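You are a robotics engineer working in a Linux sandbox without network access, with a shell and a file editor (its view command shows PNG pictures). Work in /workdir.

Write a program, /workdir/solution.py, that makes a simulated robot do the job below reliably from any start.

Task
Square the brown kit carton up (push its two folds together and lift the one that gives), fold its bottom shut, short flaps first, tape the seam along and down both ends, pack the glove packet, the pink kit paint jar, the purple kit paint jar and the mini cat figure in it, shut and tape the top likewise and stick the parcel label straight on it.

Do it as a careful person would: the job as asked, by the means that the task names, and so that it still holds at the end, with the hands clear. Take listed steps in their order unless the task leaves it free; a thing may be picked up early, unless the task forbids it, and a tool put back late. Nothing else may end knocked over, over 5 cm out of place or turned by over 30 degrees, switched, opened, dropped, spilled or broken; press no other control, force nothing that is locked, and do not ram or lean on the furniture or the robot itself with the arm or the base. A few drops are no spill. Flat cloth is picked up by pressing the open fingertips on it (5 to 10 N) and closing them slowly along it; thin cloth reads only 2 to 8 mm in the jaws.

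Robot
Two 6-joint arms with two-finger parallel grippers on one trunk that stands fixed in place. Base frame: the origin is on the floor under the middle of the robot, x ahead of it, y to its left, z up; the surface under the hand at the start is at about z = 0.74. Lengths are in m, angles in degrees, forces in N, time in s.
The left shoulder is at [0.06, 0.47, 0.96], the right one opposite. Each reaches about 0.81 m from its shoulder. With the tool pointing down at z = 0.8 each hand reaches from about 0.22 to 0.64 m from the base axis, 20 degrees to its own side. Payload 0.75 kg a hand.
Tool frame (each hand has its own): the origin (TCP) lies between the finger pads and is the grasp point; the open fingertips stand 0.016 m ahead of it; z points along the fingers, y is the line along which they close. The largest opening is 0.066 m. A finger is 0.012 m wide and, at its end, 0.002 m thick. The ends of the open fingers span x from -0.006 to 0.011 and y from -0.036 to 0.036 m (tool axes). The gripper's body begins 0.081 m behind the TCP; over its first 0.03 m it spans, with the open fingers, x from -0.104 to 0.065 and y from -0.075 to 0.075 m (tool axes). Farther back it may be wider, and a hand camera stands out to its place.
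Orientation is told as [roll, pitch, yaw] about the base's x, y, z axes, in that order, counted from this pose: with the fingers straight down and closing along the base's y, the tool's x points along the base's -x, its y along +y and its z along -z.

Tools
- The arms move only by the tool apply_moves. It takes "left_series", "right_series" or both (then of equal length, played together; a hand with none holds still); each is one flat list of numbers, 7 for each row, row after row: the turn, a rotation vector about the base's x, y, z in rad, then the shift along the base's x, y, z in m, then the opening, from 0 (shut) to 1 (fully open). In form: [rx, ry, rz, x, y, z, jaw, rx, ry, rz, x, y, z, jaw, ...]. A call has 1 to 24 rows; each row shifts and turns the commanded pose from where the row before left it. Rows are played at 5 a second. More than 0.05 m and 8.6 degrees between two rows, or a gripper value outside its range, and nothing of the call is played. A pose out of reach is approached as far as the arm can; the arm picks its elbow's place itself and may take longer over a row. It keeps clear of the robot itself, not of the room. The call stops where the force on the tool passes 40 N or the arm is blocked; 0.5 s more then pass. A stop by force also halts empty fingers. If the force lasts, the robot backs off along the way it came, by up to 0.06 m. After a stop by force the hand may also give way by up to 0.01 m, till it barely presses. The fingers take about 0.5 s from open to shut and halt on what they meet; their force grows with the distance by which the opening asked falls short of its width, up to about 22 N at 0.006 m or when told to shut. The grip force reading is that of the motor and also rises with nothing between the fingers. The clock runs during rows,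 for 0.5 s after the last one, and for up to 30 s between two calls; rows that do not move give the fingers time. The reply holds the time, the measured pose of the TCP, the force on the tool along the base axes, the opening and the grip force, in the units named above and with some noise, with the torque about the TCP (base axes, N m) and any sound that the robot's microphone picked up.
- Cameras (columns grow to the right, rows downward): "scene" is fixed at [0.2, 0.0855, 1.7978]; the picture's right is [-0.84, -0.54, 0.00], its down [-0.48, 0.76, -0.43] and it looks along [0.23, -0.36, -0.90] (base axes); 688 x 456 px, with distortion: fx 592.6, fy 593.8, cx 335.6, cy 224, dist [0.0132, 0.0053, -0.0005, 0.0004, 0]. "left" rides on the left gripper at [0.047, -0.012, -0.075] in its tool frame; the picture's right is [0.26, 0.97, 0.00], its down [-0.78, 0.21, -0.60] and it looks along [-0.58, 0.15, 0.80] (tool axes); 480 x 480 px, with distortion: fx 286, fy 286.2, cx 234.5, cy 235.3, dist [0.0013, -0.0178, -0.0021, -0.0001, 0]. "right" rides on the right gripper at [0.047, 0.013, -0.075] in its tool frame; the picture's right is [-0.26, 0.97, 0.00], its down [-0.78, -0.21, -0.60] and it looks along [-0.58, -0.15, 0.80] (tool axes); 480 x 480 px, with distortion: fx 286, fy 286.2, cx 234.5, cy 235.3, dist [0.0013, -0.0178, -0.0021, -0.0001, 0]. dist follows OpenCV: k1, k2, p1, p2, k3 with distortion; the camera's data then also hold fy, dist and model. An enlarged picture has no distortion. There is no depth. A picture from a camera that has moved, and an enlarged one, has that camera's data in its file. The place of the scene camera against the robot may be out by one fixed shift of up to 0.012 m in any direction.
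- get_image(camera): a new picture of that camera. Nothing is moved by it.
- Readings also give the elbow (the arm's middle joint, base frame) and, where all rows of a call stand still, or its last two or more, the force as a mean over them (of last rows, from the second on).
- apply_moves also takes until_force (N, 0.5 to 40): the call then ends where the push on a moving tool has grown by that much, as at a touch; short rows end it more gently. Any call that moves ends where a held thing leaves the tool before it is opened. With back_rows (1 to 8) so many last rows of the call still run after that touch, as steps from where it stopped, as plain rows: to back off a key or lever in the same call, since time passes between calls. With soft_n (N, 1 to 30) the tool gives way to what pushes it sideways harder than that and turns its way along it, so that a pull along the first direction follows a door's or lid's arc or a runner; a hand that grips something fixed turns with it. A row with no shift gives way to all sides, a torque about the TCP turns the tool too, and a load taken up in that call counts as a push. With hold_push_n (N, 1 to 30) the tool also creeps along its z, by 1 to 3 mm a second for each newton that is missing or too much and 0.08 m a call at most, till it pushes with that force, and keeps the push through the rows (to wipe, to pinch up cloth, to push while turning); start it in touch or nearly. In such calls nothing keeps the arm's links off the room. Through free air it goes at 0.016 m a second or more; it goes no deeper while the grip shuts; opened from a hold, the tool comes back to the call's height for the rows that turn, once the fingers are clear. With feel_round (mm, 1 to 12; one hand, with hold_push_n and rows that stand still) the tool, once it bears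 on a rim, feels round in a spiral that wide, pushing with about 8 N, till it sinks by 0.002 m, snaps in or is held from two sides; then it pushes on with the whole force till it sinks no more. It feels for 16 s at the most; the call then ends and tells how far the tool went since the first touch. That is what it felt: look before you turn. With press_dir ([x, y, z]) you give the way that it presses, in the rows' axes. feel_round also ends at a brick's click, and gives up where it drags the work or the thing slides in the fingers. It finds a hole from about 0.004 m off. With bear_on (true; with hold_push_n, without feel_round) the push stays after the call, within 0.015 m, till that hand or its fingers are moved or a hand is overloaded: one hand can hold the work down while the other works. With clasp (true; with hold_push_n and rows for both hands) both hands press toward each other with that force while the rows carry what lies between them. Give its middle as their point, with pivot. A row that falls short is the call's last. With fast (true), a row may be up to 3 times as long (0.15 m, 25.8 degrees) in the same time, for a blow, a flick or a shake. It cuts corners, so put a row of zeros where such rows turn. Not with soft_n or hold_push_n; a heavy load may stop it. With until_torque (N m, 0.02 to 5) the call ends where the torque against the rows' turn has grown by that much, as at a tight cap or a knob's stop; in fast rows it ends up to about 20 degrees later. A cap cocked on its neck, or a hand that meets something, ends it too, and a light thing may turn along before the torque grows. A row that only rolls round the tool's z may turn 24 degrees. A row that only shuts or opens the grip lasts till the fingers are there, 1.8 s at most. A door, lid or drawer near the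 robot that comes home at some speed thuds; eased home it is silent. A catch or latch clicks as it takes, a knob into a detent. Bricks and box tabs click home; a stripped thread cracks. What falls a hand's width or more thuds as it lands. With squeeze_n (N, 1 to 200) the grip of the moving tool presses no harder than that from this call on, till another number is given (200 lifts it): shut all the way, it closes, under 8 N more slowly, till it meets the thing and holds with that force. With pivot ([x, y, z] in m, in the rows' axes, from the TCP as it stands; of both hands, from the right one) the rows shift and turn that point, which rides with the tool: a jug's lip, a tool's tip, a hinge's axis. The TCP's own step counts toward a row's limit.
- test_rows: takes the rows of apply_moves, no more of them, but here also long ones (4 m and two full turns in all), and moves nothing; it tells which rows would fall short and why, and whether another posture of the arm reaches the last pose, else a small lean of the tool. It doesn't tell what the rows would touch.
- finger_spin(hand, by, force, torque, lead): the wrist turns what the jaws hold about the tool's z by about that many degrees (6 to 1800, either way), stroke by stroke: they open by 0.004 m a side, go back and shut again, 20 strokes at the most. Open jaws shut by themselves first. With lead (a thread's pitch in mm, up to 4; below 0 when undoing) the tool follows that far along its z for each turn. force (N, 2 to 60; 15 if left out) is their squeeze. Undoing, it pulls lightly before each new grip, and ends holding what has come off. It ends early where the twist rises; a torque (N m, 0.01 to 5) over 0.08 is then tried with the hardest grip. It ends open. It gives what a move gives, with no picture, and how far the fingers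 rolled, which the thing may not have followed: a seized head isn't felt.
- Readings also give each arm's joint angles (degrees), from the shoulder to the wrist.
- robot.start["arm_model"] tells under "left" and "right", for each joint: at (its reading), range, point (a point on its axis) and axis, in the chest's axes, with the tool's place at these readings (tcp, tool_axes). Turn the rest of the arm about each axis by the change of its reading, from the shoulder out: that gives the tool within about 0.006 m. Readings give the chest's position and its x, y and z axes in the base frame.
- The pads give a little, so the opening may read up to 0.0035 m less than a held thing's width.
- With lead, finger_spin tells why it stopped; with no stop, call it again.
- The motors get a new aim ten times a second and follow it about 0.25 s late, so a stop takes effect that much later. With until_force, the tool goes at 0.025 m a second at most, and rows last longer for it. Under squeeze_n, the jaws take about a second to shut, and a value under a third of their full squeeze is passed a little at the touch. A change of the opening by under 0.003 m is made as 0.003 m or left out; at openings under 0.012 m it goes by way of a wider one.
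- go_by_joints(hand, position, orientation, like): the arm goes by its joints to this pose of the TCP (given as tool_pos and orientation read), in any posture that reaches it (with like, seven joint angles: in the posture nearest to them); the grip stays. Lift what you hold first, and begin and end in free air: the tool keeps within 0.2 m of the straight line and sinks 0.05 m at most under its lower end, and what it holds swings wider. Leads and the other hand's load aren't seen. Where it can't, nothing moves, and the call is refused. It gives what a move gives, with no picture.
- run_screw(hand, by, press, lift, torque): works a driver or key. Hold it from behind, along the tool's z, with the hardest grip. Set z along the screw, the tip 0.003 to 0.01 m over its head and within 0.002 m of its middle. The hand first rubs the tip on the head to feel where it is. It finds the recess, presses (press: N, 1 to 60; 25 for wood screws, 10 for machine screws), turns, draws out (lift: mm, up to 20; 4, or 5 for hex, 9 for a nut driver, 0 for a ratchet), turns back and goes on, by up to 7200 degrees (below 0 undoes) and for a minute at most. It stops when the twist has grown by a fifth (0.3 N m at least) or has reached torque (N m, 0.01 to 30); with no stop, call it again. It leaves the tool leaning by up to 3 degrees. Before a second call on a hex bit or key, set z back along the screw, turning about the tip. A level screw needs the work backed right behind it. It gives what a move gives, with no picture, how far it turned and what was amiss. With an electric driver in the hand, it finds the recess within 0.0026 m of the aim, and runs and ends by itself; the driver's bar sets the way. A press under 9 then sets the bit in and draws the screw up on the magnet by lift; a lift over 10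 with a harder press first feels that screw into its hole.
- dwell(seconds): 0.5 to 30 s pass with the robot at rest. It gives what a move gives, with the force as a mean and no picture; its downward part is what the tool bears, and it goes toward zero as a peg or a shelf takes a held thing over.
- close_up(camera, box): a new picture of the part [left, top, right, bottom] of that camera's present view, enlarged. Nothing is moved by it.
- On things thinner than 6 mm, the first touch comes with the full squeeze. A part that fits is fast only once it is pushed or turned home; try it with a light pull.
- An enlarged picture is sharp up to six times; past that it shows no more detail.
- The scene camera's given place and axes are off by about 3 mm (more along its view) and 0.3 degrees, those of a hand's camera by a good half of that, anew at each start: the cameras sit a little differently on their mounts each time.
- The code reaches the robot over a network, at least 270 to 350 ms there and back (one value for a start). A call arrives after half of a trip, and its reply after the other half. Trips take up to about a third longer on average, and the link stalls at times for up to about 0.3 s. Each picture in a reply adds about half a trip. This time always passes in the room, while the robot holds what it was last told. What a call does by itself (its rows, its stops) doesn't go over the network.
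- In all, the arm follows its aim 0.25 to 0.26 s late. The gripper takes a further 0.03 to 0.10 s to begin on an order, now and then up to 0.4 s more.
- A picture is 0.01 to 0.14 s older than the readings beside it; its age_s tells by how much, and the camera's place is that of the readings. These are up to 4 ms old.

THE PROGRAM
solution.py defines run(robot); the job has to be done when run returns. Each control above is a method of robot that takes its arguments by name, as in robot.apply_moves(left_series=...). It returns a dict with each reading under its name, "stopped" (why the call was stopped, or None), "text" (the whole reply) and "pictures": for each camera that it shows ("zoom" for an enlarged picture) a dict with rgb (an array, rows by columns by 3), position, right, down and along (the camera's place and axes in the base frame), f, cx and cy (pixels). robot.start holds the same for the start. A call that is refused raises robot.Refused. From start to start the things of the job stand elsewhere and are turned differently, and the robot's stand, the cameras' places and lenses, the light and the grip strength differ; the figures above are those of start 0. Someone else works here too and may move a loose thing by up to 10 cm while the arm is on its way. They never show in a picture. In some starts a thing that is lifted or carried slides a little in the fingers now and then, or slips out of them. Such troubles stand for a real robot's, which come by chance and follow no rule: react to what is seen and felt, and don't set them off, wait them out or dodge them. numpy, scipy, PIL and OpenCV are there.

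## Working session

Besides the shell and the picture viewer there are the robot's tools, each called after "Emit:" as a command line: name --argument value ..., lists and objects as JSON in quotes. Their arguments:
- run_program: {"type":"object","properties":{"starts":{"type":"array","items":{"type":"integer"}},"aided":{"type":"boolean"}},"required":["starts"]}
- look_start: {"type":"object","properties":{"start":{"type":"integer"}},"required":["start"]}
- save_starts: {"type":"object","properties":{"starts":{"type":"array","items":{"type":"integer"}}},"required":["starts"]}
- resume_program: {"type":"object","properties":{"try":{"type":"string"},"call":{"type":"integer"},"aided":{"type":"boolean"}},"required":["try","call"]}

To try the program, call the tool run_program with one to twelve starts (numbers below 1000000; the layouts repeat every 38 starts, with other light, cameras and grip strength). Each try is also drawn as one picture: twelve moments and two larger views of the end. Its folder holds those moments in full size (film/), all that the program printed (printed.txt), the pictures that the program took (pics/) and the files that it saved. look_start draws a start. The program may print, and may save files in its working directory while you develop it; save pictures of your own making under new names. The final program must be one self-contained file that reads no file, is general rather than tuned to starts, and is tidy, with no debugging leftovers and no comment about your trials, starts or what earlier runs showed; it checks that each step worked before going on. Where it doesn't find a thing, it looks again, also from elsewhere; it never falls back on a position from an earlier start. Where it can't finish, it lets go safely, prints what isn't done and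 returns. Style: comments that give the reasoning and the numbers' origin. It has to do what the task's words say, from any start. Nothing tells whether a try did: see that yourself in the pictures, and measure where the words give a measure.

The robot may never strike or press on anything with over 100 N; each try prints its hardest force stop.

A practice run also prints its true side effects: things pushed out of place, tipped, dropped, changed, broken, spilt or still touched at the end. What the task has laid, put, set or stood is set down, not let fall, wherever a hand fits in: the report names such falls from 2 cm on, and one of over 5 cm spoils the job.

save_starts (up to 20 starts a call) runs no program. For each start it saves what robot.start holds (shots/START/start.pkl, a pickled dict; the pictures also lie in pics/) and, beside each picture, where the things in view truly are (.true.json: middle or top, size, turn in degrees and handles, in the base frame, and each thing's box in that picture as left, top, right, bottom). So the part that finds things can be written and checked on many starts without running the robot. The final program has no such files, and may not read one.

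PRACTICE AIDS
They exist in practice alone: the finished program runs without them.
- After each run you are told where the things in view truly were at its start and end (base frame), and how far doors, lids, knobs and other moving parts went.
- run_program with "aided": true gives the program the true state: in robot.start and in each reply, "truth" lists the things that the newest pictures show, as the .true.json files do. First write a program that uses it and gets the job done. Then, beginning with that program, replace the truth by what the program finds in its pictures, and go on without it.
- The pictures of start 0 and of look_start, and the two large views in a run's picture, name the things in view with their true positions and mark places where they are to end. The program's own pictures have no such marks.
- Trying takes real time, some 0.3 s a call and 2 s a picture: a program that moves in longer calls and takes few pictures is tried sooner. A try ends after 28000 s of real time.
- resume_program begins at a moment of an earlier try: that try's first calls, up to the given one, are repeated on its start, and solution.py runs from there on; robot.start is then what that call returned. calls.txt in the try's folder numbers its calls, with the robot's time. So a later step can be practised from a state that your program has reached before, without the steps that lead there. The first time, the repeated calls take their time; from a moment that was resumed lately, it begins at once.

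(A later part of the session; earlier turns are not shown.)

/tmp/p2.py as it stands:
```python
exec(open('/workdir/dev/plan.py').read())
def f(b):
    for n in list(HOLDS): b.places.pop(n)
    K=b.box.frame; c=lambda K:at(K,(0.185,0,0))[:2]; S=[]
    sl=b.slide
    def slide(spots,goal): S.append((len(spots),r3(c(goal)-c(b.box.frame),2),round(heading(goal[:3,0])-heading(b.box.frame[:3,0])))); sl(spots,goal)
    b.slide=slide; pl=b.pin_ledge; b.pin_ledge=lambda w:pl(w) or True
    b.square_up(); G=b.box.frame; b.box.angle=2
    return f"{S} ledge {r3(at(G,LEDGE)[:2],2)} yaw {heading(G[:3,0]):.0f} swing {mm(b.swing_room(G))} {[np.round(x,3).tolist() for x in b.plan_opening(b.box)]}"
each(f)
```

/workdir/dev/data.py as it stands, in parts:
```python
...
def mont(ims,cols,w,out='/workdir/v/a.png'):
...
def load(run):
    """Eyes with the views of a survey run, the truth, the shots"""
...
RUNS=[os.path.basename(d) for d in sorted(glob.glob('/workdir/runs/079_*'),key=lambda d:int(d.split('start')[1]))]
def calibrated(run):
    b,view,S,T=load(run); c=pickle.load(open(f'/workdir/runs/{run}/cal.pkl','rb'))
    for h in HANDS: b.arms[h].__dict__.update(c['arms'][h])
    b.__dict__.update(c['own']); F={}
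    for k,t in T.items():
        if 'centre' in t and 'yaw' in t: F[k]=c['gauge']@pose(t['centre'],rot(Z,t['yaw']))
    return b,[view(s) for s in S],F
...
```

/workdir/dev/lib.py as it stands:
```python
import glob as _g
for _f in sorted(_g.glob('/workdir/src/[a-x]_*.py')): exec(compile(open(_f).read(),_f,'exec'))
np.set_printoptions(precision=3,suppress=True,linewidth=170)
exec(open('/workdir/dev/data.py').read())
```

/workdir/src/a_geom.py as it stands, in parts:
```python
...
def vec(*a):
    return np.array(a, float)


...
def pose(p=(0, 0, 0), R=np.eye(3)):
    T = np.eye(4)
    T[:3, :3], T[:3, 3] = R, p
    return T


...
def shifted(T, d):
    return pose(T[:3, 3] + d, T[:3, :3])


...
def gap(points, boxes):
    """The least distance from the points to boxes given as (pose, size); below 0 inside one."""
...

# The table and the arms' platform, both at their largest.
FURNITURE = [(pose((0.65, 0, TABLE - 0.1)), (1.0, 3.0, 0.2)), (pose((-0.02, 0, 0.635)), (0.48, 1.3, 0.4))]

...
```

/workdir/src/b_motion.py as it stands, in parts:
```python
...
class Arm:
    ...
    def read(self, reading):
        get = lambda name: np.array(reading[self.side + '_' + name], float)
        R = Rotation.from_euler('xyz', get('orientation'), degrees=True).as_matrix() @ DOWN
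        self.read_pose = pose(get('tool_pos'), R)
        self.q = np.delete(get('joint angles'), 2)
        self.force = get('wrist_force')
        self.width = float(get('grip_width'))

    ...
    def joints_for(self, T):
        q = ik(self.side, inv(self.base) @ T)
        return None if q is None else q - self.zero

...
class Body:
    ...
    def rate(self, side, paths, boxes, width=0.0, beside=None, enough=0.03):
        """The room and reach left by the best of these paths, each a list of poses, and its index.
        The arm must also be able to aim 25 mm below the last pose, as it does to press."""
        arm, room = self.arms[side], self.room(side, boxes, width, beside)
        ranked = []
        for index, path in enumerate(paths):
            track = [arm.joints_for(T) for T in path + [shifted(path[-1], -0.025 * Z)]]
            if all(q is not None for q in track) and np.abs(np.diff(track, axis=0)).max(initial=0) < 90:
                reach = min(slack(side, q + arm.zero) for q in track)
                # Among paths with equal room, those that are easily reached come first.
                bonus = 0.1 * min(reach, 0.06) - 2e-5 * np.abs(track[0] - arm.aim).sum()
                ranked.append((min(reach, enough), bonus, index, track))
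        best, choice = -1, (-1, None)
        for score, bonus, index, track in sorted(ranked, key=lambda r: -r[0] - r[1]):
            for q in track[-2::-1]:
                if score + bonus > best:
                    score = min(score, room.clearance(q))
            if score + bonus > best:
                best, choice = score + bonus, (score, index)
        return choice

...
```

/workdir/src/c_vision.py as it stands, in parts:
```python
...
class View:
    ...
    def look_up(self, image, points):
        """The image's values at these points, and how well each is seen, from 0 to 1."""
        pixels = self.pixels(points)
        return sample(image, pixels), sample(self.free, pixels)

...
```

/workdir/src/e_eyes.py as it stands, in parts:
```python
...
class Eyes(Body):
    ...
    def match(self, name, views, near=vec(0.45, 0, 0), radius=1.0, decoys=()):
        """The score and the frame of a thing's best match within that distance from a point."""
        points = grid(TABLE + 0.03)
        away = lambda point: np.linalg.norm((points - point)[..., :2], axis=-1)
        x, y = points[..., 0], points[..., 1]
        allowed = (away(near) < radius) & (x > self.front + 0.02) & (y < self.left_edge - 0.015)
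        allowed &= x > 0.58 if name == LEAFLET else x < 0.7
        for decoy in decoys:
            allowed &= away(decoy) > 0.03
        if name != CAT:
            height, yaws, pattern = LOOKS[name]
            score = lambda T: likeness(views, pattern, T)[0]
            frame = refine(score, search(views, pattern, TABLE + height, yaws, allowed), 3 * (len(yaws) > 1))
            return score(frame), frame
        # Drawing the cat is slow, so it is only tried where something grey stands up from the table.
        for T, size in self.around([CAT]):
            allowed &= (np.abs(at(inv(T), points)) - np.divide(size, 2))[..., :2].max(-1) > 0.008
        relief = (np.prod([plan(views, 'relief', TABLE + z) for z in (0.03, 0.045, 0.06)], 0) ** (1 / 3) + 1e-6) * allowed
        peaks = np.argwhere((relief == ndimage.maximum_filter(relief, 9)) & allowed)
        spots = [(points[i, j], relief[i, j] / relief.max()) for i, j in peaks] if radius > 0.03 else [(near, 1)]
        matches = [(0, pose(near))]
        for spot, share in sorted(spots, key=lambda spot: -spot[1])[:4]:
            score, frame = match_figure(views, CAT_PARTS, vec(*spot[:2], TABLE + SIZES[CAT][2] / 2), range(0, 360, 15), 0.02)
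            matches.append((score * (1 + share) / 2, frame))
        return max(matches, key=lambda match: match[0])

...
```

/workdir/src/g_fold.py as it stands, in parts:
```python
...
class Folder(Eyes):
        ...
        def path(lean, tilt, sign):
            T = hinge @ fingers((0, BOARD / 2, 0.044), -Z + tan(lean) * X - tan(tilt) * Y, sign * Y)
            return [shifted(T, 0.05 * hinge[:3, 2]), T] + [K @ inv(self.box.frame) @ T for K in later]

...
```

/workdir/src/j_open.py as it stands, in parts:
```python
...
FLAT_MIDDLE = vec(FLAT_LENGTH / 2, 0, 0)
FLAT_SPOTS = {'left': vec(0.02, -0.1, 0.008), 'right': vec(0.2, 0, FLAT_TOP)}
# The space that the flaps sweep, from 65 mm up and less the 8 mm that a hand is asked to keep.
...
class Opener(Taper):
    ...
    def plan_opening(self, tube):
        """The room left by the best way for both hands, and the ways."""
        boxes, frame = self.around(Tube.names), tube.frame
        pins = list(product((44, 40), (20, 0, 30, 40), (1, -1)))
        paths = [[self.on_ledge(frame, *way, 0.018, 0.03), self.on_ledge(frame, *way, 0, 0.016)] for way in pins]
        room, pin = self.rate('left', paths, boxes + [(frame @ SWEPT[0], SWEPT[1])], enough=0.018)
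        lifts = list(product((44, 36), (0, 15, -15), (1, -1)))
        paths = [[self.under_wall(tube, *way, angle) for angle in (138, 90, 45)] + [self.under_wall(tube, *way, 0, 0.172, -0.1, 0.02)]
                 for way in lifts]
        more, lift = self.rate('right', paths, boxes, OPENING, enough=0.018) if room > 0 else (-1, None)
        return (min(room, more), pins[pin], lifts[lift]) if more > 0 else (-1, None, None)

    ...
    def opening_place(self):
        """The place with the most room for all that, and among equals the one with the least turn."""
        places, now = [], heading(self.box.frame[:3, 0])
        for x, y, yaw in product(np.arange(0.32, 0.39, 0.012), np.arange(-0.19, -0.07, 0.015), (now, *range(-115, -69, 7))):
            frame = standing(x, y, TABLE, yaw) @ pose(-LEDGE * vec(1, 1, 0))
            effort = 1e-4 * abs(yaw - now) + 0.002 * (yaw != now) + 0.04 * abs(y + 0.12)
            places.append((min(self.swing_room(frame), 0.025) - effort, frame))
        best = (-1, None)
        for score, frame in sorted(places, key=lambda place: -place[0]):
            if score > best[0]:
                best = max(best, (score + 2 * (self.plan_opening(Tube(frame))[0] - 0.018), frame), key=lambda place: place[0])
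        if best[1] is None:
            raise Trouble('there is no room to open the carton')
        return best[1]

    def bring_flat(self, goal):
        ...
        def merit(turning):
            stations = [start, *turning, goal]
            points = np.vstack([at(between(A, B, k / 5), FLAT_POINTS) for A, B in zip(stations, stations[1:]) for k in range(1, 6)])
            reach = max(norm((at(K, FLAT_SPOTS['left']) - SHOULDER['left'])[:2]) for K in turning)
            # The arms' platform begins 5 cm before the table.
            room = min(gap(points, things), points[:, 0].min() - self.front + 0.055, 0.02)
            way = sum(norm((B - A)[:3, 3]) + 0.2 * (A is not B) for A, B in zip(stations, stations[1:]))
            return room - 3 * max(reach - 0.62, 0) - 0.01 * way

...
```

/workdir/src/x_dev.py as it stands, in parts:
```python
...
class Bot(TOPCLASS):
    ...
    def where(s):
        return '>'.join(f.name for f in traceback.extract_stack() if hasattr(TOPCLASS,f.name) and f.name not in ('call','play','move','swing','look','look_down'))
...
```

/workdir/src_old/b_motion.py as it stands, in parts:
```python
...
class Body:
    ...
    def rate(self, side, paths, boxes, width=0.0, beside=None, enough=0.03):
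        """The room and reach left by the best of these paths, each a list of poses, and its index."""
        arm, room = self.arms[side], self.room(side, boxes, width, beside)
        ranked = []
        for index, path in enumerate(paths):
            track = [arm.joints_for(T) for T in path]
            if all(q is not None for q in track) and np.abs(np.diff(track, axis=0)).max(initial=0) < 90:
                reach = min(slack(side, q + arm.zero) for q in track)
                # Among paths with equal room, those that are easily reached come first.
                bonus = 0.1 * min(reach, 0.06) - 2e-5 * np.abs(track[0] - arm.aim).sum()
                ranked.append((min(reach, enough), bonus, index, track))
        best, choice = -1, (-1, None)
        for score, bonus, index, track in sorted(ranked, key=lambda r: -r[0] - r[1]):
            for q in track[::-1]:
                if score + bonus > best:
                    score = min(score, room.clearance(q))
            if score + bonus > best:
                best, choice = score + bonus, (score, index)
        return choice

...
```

```bash
cd /workdir && cat > /tmp/p4.py <<'EOF'
exec(open('/workdir/dev/lib.py').read())
print([j['range'] for j in pickle.load(open('shots/0/start.pkl','rb'))['arm_model']['left']['joints']] if 0 else str(pickle.load(open('shots/0/start.pkl','rb'))['arm_model']['left'])[:900])
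ims=[]
for run in RUNS:
    b,views,F=calibrated(run)
    x,y=np.meshgrid(np.arange(0.05,0.35,0.002),np.arange(0.6,-0.7,-0.004),indexing='ij'); Pn=np.stack([x,y,0*x+0.833],-1)
    v=views[0]; l,w=v.look_up(v.light,Pn); d=np.nanmedian(np.where((w[2:]>0.9)&(w[:-2]>0.9),l[2:]-l[:-2],np.nan),1); k=np.nanargmax(np.abs(d[20:]))+20
    print(run,round(b.front,3) if b.front else None,round(x[k+1,0],3),round(d[k],2))
    ims.append(v.look_up(v.rgb,Pn)[0][::-1])
mont(ims,3,330)
EOF
python3 /tmp/p4.py
```

```text
{'at': [55.46, 33.64, 0.0, 56.9, 0.03, 90.29, 55.27], 'range': [[-175.0, 175.0], [-104.0, 70.0], [0.0, 0.0], [2.0, 178.0], [-175.0, 175.0], [-105.0, 126.0], [-175.0, 175.0]], 'point': [[0.06, 0.47, -0.0481], [0.06, 0.47, 0.0], [0.06, 0.47, 0.0], [0.1823, 0.2923, 0.2168], [0.2957, 0.1275, 0.2149], [0.3524, 0.0452, 0.2139], [0.3515, 0.0464, 0.1092]], 'axis': [[0.0, 0.0, -1.0], [0.8237, 0.567, 0.0], [0.0, 0.0, 0.0], [0.8237, 0.567, 0.0], [-0.567, 0.8237, 0.0095], [0.8237, 0.567, -0.0006], [0.0088, -0.0117, 0.9999]], 'slides': [False, False, False, False, False, False, False], 'tcp': [0.3508, 0.0475, 0.0142], 'tool_axes': [[-1.0, 0.0025, 0.008], [0.0026, 0.9999, 0.0117], [-0.008, 0.0117, -0.9999]]}
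079_start1 None 0.176 -0.36
079_start4 None 0.216 0.47
079_start8 None 0.254 0.36
079_start12 None 0.266 0.44
079_start15 None 0.184 0.44
079_start16 None 0.176 0.31
079_start21 None 0.2 0.51
079_start24 None 0.274 0.47
079_start29 None 0.214 0.47
079_start30 None 0.198 0.57
079_start32 None 0.224 0.51
079_start35 None 0.26 0.33
```

View /workdir/v/a.png

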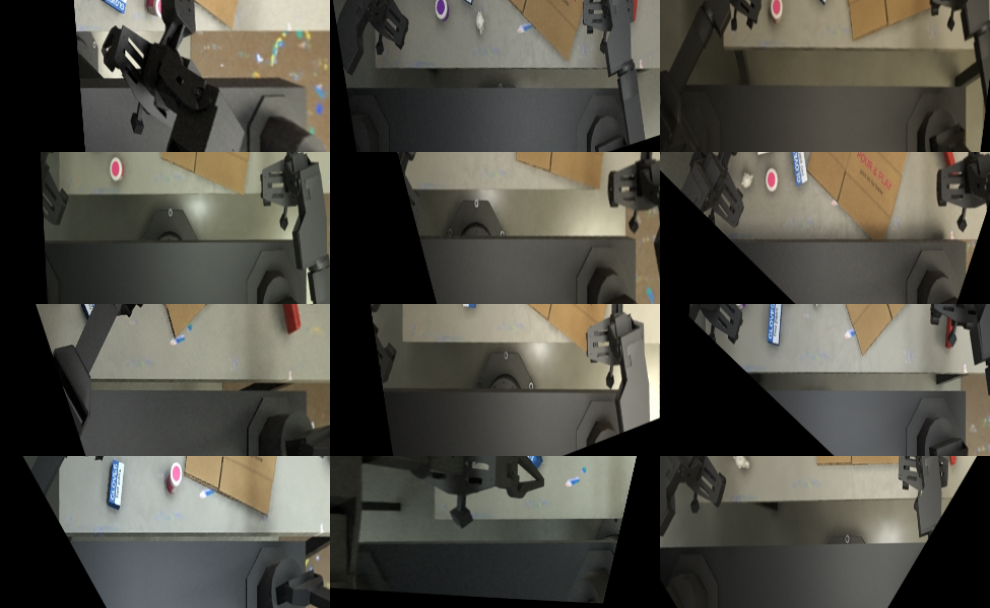

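```bash
cd /workdir && python3 - <<'EOF'
p='/workdir/src/a_geom.py'; s=open(p).read()
s=s.replace("# The table and the arms' platform, both at their largest.","# The table, at its largest, and the arms' platform.").replace("(pose((-0.02, 0, 0.635)), (0.48, 1.3, 0.4))","(pose((-0.04, 0, 0.635)), (0.446, 1.3, 0.4))")
open(p,'w').write(s)
p='/workdir/src/b_motion.py'; s=open(p).read()
s=s.replace('''            track = [arm.joints_for(T) for T in path + [shifted(path[-1], -0.025 * Z)]]
            if all(q is not None for q in track) and np.abs(np.diff(track, axis=0)).max(initial=0) < 90:
''','''            track = [arm.joints_for(T) for T in path + [shifted(path[-1], -0.035 * Z)]]
            if all(q is not None for q in track) and np.abs(np.diff(track, axis=0)).max() < 90:
                del track[-1]
''').replace("            for q in track[-2::-1]:\n                if score","            for q in track[::-1]:\n                if score").replace("aim 25 mm below","aim 35 mm below")
open(p,'w').write(s)
p='/workdir/src/j_open.py'; s=open(p).read()
s=s.replace('''            # The arms' platform begins 5 cm before the table.
            room = min(gap(points, things), points[:, 0].min() - self.front + 0.055, 0.02)''','''            room = min(gap(points, things), points[:, 0].min() - self.front + 0.08, 0.02)  # it may overhang a little''')
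s=s.replace("np.arange(0.32, 0.39, 0.012), np.arange(-0.19, -0.07, 0.015)","np.arange(0.29, 0.385, 0.013), np.arange(-0.19, -0.07, 0.015)")
s=s.replace("max(reach - 0.62, 0)","max(reach - 0.615, 0)")
s=s.replace("- 0.018)","- 0.015)").replace("enough=0.018","enough=0.015")
s=s.replace("FLAT_SPOTS = {'left': vec(0.02, -0.1, 0.008)","FLAT_SPOTS = {'left': vec(0.02, -0.105, 0.008)")
open(p,'w').write(s)
EOF
OMP_NUM_THREADS=1 timeout 550 python3 /tmp/p2.py | sed 's/slide\.r30 //g' | cut -c1-200
```

```text
0 slide.l29 [(1, [0.0, 0.05], 0), (2, [-0.0, -0.0], -22), (1, [0.05, -0.02], 0)] ledge [0.36, -0.16] yaw -115 swing 17 [0.012, [44, 30, 1], [36, 15, 1]] [66 calls 299 rows 3s]
1 [(1, [0.01, 0.08], 0)] ledge [0.38, -0.11] yaw -112 swing 30 [0.015, [44, 20, 1], [36, 15, 1]] [53 calls 217 rows 1s]
2 slide.l29 [(1, [-0.01, 0.01], 0), (2, [0.02, 0.03], -20)] ledge [0.36, -0.11] yaw -87 swing 28 [0.015, [44, 30, 1], [36, 0, 1]] [60 calls 294 rows 5s]
3 slide.l30 slide.r29 slide.r28 slide.r28 slide.r28 slide.r28 slide.r28 slide.r28 slide.r28 TROUBLE the carton does not open in square_up [62 calls 343 rows 3s]
4  [] ledge [0.35, -0.13] yaw -118 swing 20 [0.015, [44, 0, 1], [36, 15, 1]] [46 calls 178 rows 0s]
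5 slide.l30 [(2, [0.04, 0.01], -11)] ledge [0.36, -0.13] yaw -101 swing 27 [0.015, [44, 20, 1], [36, 15, 1]] [54 calls 247 rows 2s]
6 [(1, [0.09, -0.13], 0)] ledge [0.37, -0.11] yaw -108 swing 27 [0.015, [44, 20, 1], [36, 15, 1]] [53 calls 228 rows 1s]
7 slide.l30 TROUBLE the left hand cannot reach [ 0.35 -0.17  0.72] in square_up><lambda>>pin_ledge>move [43 calls 172 rows 4s]
8 slide.l30 TROUBLE the left hand cannot reach [ 0.36 -0.17  0.72] in square_up><lambda>>pin_ledge>move [43 calls 172 rows 2s]
9 [(1, [0.04, -0.0], 0)] ledge [0.36, -0.14] yaw -105 swing 27 [0.015, [44, 20, 1], [36, 15, 1]] [53 calls 208 rows 1s]
10  [] ledge [0.34, -0.12] yaw -110 swing 16 [0.009, [40, 20, 1], [36, 15, 1]] [46 calls 178 rows 0s]
11 slide.l26 [(2, [0.07, 0.04], -20)] ledge [0.34, -0.13] yaw -108 swing 27 [0.009, [40, 20, 1], [36, 15, 1]] [54 calls 260 rows 2s]
12 [(1, [0.04, -0.01], 0)] ledge [0.37, -0.14] yaw -103 swing 25 [0.015, [44, 30, 1], [36, 15, 1]] [53 calls 214 rows 1s]
13 [(1, [0.02, 0.0], 0)] ledge [0.36, -0.11] yaw -112 swing 26 [0.015, [44, 0, 1], [36, 15, 1]] [53 calls 209 rows 1s]
14 slide.l29 [(1, [-0.03, 0.04], 0), (2, [0.0, 0.0], -18)] ledge [0.34, -0.14] yaw -108 swing 18 [0.009, [40, 20, 1], [36, 15, 1]] [59 calls 261 rows 2s]
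15 slide.l29 [(1, [0.01, 0.11], 0), (2, [0.0, 0.0], -8)] ledge [0.34, -0.14] yaw -108 swing 10 [0.009, [40, 20, 1], [36, 15, 1]] [59 calls 247 rows 2s]
16 slide.l30 [(2, [0.11, 0.05], 24), (1, [0.03, -0.02], 0)] ledge [0.37, -0.1] yaw -94 swing 18 [0.015, [44, 30, 1], [36, 0, 1]] [61 calls 276 rows 2s]
17 slide.l17 TROUBLE the left hand cannot reach [ 0.35 -0.19  0.74] in square_up><lambda>>pin_ledge>move [43 calls 155 rows 2s]
18 slide.l30 [(1, [-0.02, 0.06], 0), (2, [0.0, 0.0], -23)] ledge [0.36, -0.13] yaw -101 swing 27 [0.015, [44, 20, 1], [36, 15, 1]] [59 calls 262 rows 2s]
19 slide.l29 [(1, [-0.03, 0.04], 0), (2, [0.0, 0.0], -18)] ledge [0.34, -0.14] yaw -108 swing 18 [0.009, [40, 20, 1], [36, 15, 1]] [59 calls 261 rows 2s]
20  [] ledge [0.34, -0.12] yaw -104 swing 35 [0.008, [40, 30, 1], [36, 15, 1]] [46 calls 177 rows 0s]
21 slide.l15 TROUBLE the left hand cannot reach [ 0.35 -0.13  0.72] in square_up><lambda>>pin_ledge>move [43 calls 180 rows 2s]
22 slide.l29 [(2, [0.0, -0.0], -36)] ledge [0.36, -0.11] yaw -101 swing 32 [0.015, [44, 20, 1], [36, 15, 1]] [54 calls 257 rows 3s]
23 slide.l30 TROUBLE the left hand cannot reach [ 0.35 -0.17  0.72] in square_up><lambda>>pin_ledge>move [43 calls 158 rows 2s]
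24 [(1, [0.03, 0.07], 0)] ledge [0.37, -0.16] yaw -112 swing 17 [0.015, [44, 30, 1], [36, 15, 1]] [53 calls 217 rows 1s]
25 slide.r29 [(1, [0.11, -0.04], 0)] ledge [0.38, -0.11] yaw -89 swing 39 [0.015, [44, 30, 1], [36, 0, 1]] [53 calls 221 rows 1s]
26 TROUBLE the left hand cannot reach [ 0.35 -0.15  0.72] in square_up><lambda>>pin_ledge>move [30 calls 79 rows 1s]
27 slide.l25 TROUBLE the left hand cannot reach [ 0.35 -0.19  0.74] in square_up><lambda>>pin_ledge>move [43 calls 169 rows 2s]
28 slide.l22 TROUBLE the carton does not open in square_up [57 calls 305 rows 39s]
29 TROUBLE the left hand has no room at [ 0.35 -0.07  0.79] in square_up>bring_flat>slide>slide>best>best [5 calls 32 rows 3s]
30 slide.l15 slide.r29 slide.r29 slide.r29 slide.r29 slide.r29 slide.r29 slide.r29 TROUBLE the carton does not open in square_up [62 calls 358 rows 7s]
31 slide.l16 [(1, [-0.02, 0.14], 0), (2, [0.0, 0.0], -33), (1, [0.08, -0.02], 0)] ledge [0.36, -0.16] yaw -94 swing 23 [0.011, [44, 40, 1], [36, 0, 1]] [67 calls 309 rows 4s]
32 slide.l29 TROUBLE the left hand cannot reach [ 0.35 -0.16  0.72] in square_up><lambda>>pin_ledge>move [43 calls 185 rows 4s]
33 slide.l29 TROUBLE the left hand cannot reach [ 0.35 -0.19  0.74] in square_up><lambda>>pin_ledge>move [43 calls 165 rows 2s]
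34 slide.l14 TROUBLE the carton does not open in square_up [57 calls 320 rows 31s]
35  [] ledge [0.35, -0.12] yaw -90 swing 31 [0.011, [44, 30, 1], [36, 0, 1]] [47 calls 203 rows 2s]
36 [(1, [0.06, -0.02], 0)] ledge [0.36, -0.14] yaw -95 swing 27 [0.015, [44, 30, 1], [36, 0, 1]] [53 calls 212 rows 1s]
37 slide.l22 TROUBLE the left hand cannot reach [ 0.3  -0.12  0.75] in square_up><lambda>>pin_ledge>feel_table>lower>move [27 calls 143 rows 3s]
```

```bash
cd /workdir; ls; ls src dev exp | head -120; wc -l src/*
```

```text
dev
exp
old
pics
runs
shots
solution.py
src
src_old
start0
v
dev:
cal1.py
cal35.pkl
data.py
db.pkl
db.py
design.py
dry.py
fit1.py
fit2.py
hm.py
last.sh
layouts.py
lib.py
logs.sh
mk.py
mont.py
plan.py
rect.py
rel.py
s1.py
s2.py
s3.py
s4.py
s5.py
v1.py
v2.py
v3.py
v4.py
v5.py

exp:
e1.py
e10.py
e11.py
e12.py
e13.py
e14.py
e15.py
e16.py
e17.py
e18.py
e19.py
e2.py
e20.py
e21.py
e22.py
e23.py
e24.py
e25.py
e26.py
e27.py
e28.py
e29.py
e3.py
e30.py
e31.py
e32.py
e33.py
e34.py
e35.py
e36.py
e37.py
e38.py
e39.py
e4.py
e40.py
e41.py
e42.py
e43.py
e44.py
e5.py
e6.py
e7.py
e8.py
e9.py
f1.py
f2.py

src:
a_geom.py
b_motion.py
c_vision.py
d_carton.py
e_eyes.py
g_fold.py
h_pack.py
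i_tape.py
j_open.py
x_dev.py
  276 src/a_geom.py
  242 src/b_motion.py
  279 src/c_vision.py
   88 src/d_carton.py
  253 src/e_eyes.py
  132 src/g_fold.py
  134 src/h_pack.py
  184 src/i_tape.py
  138 src/j_open.py
  124 src/x_dev.py
 1850 total
```

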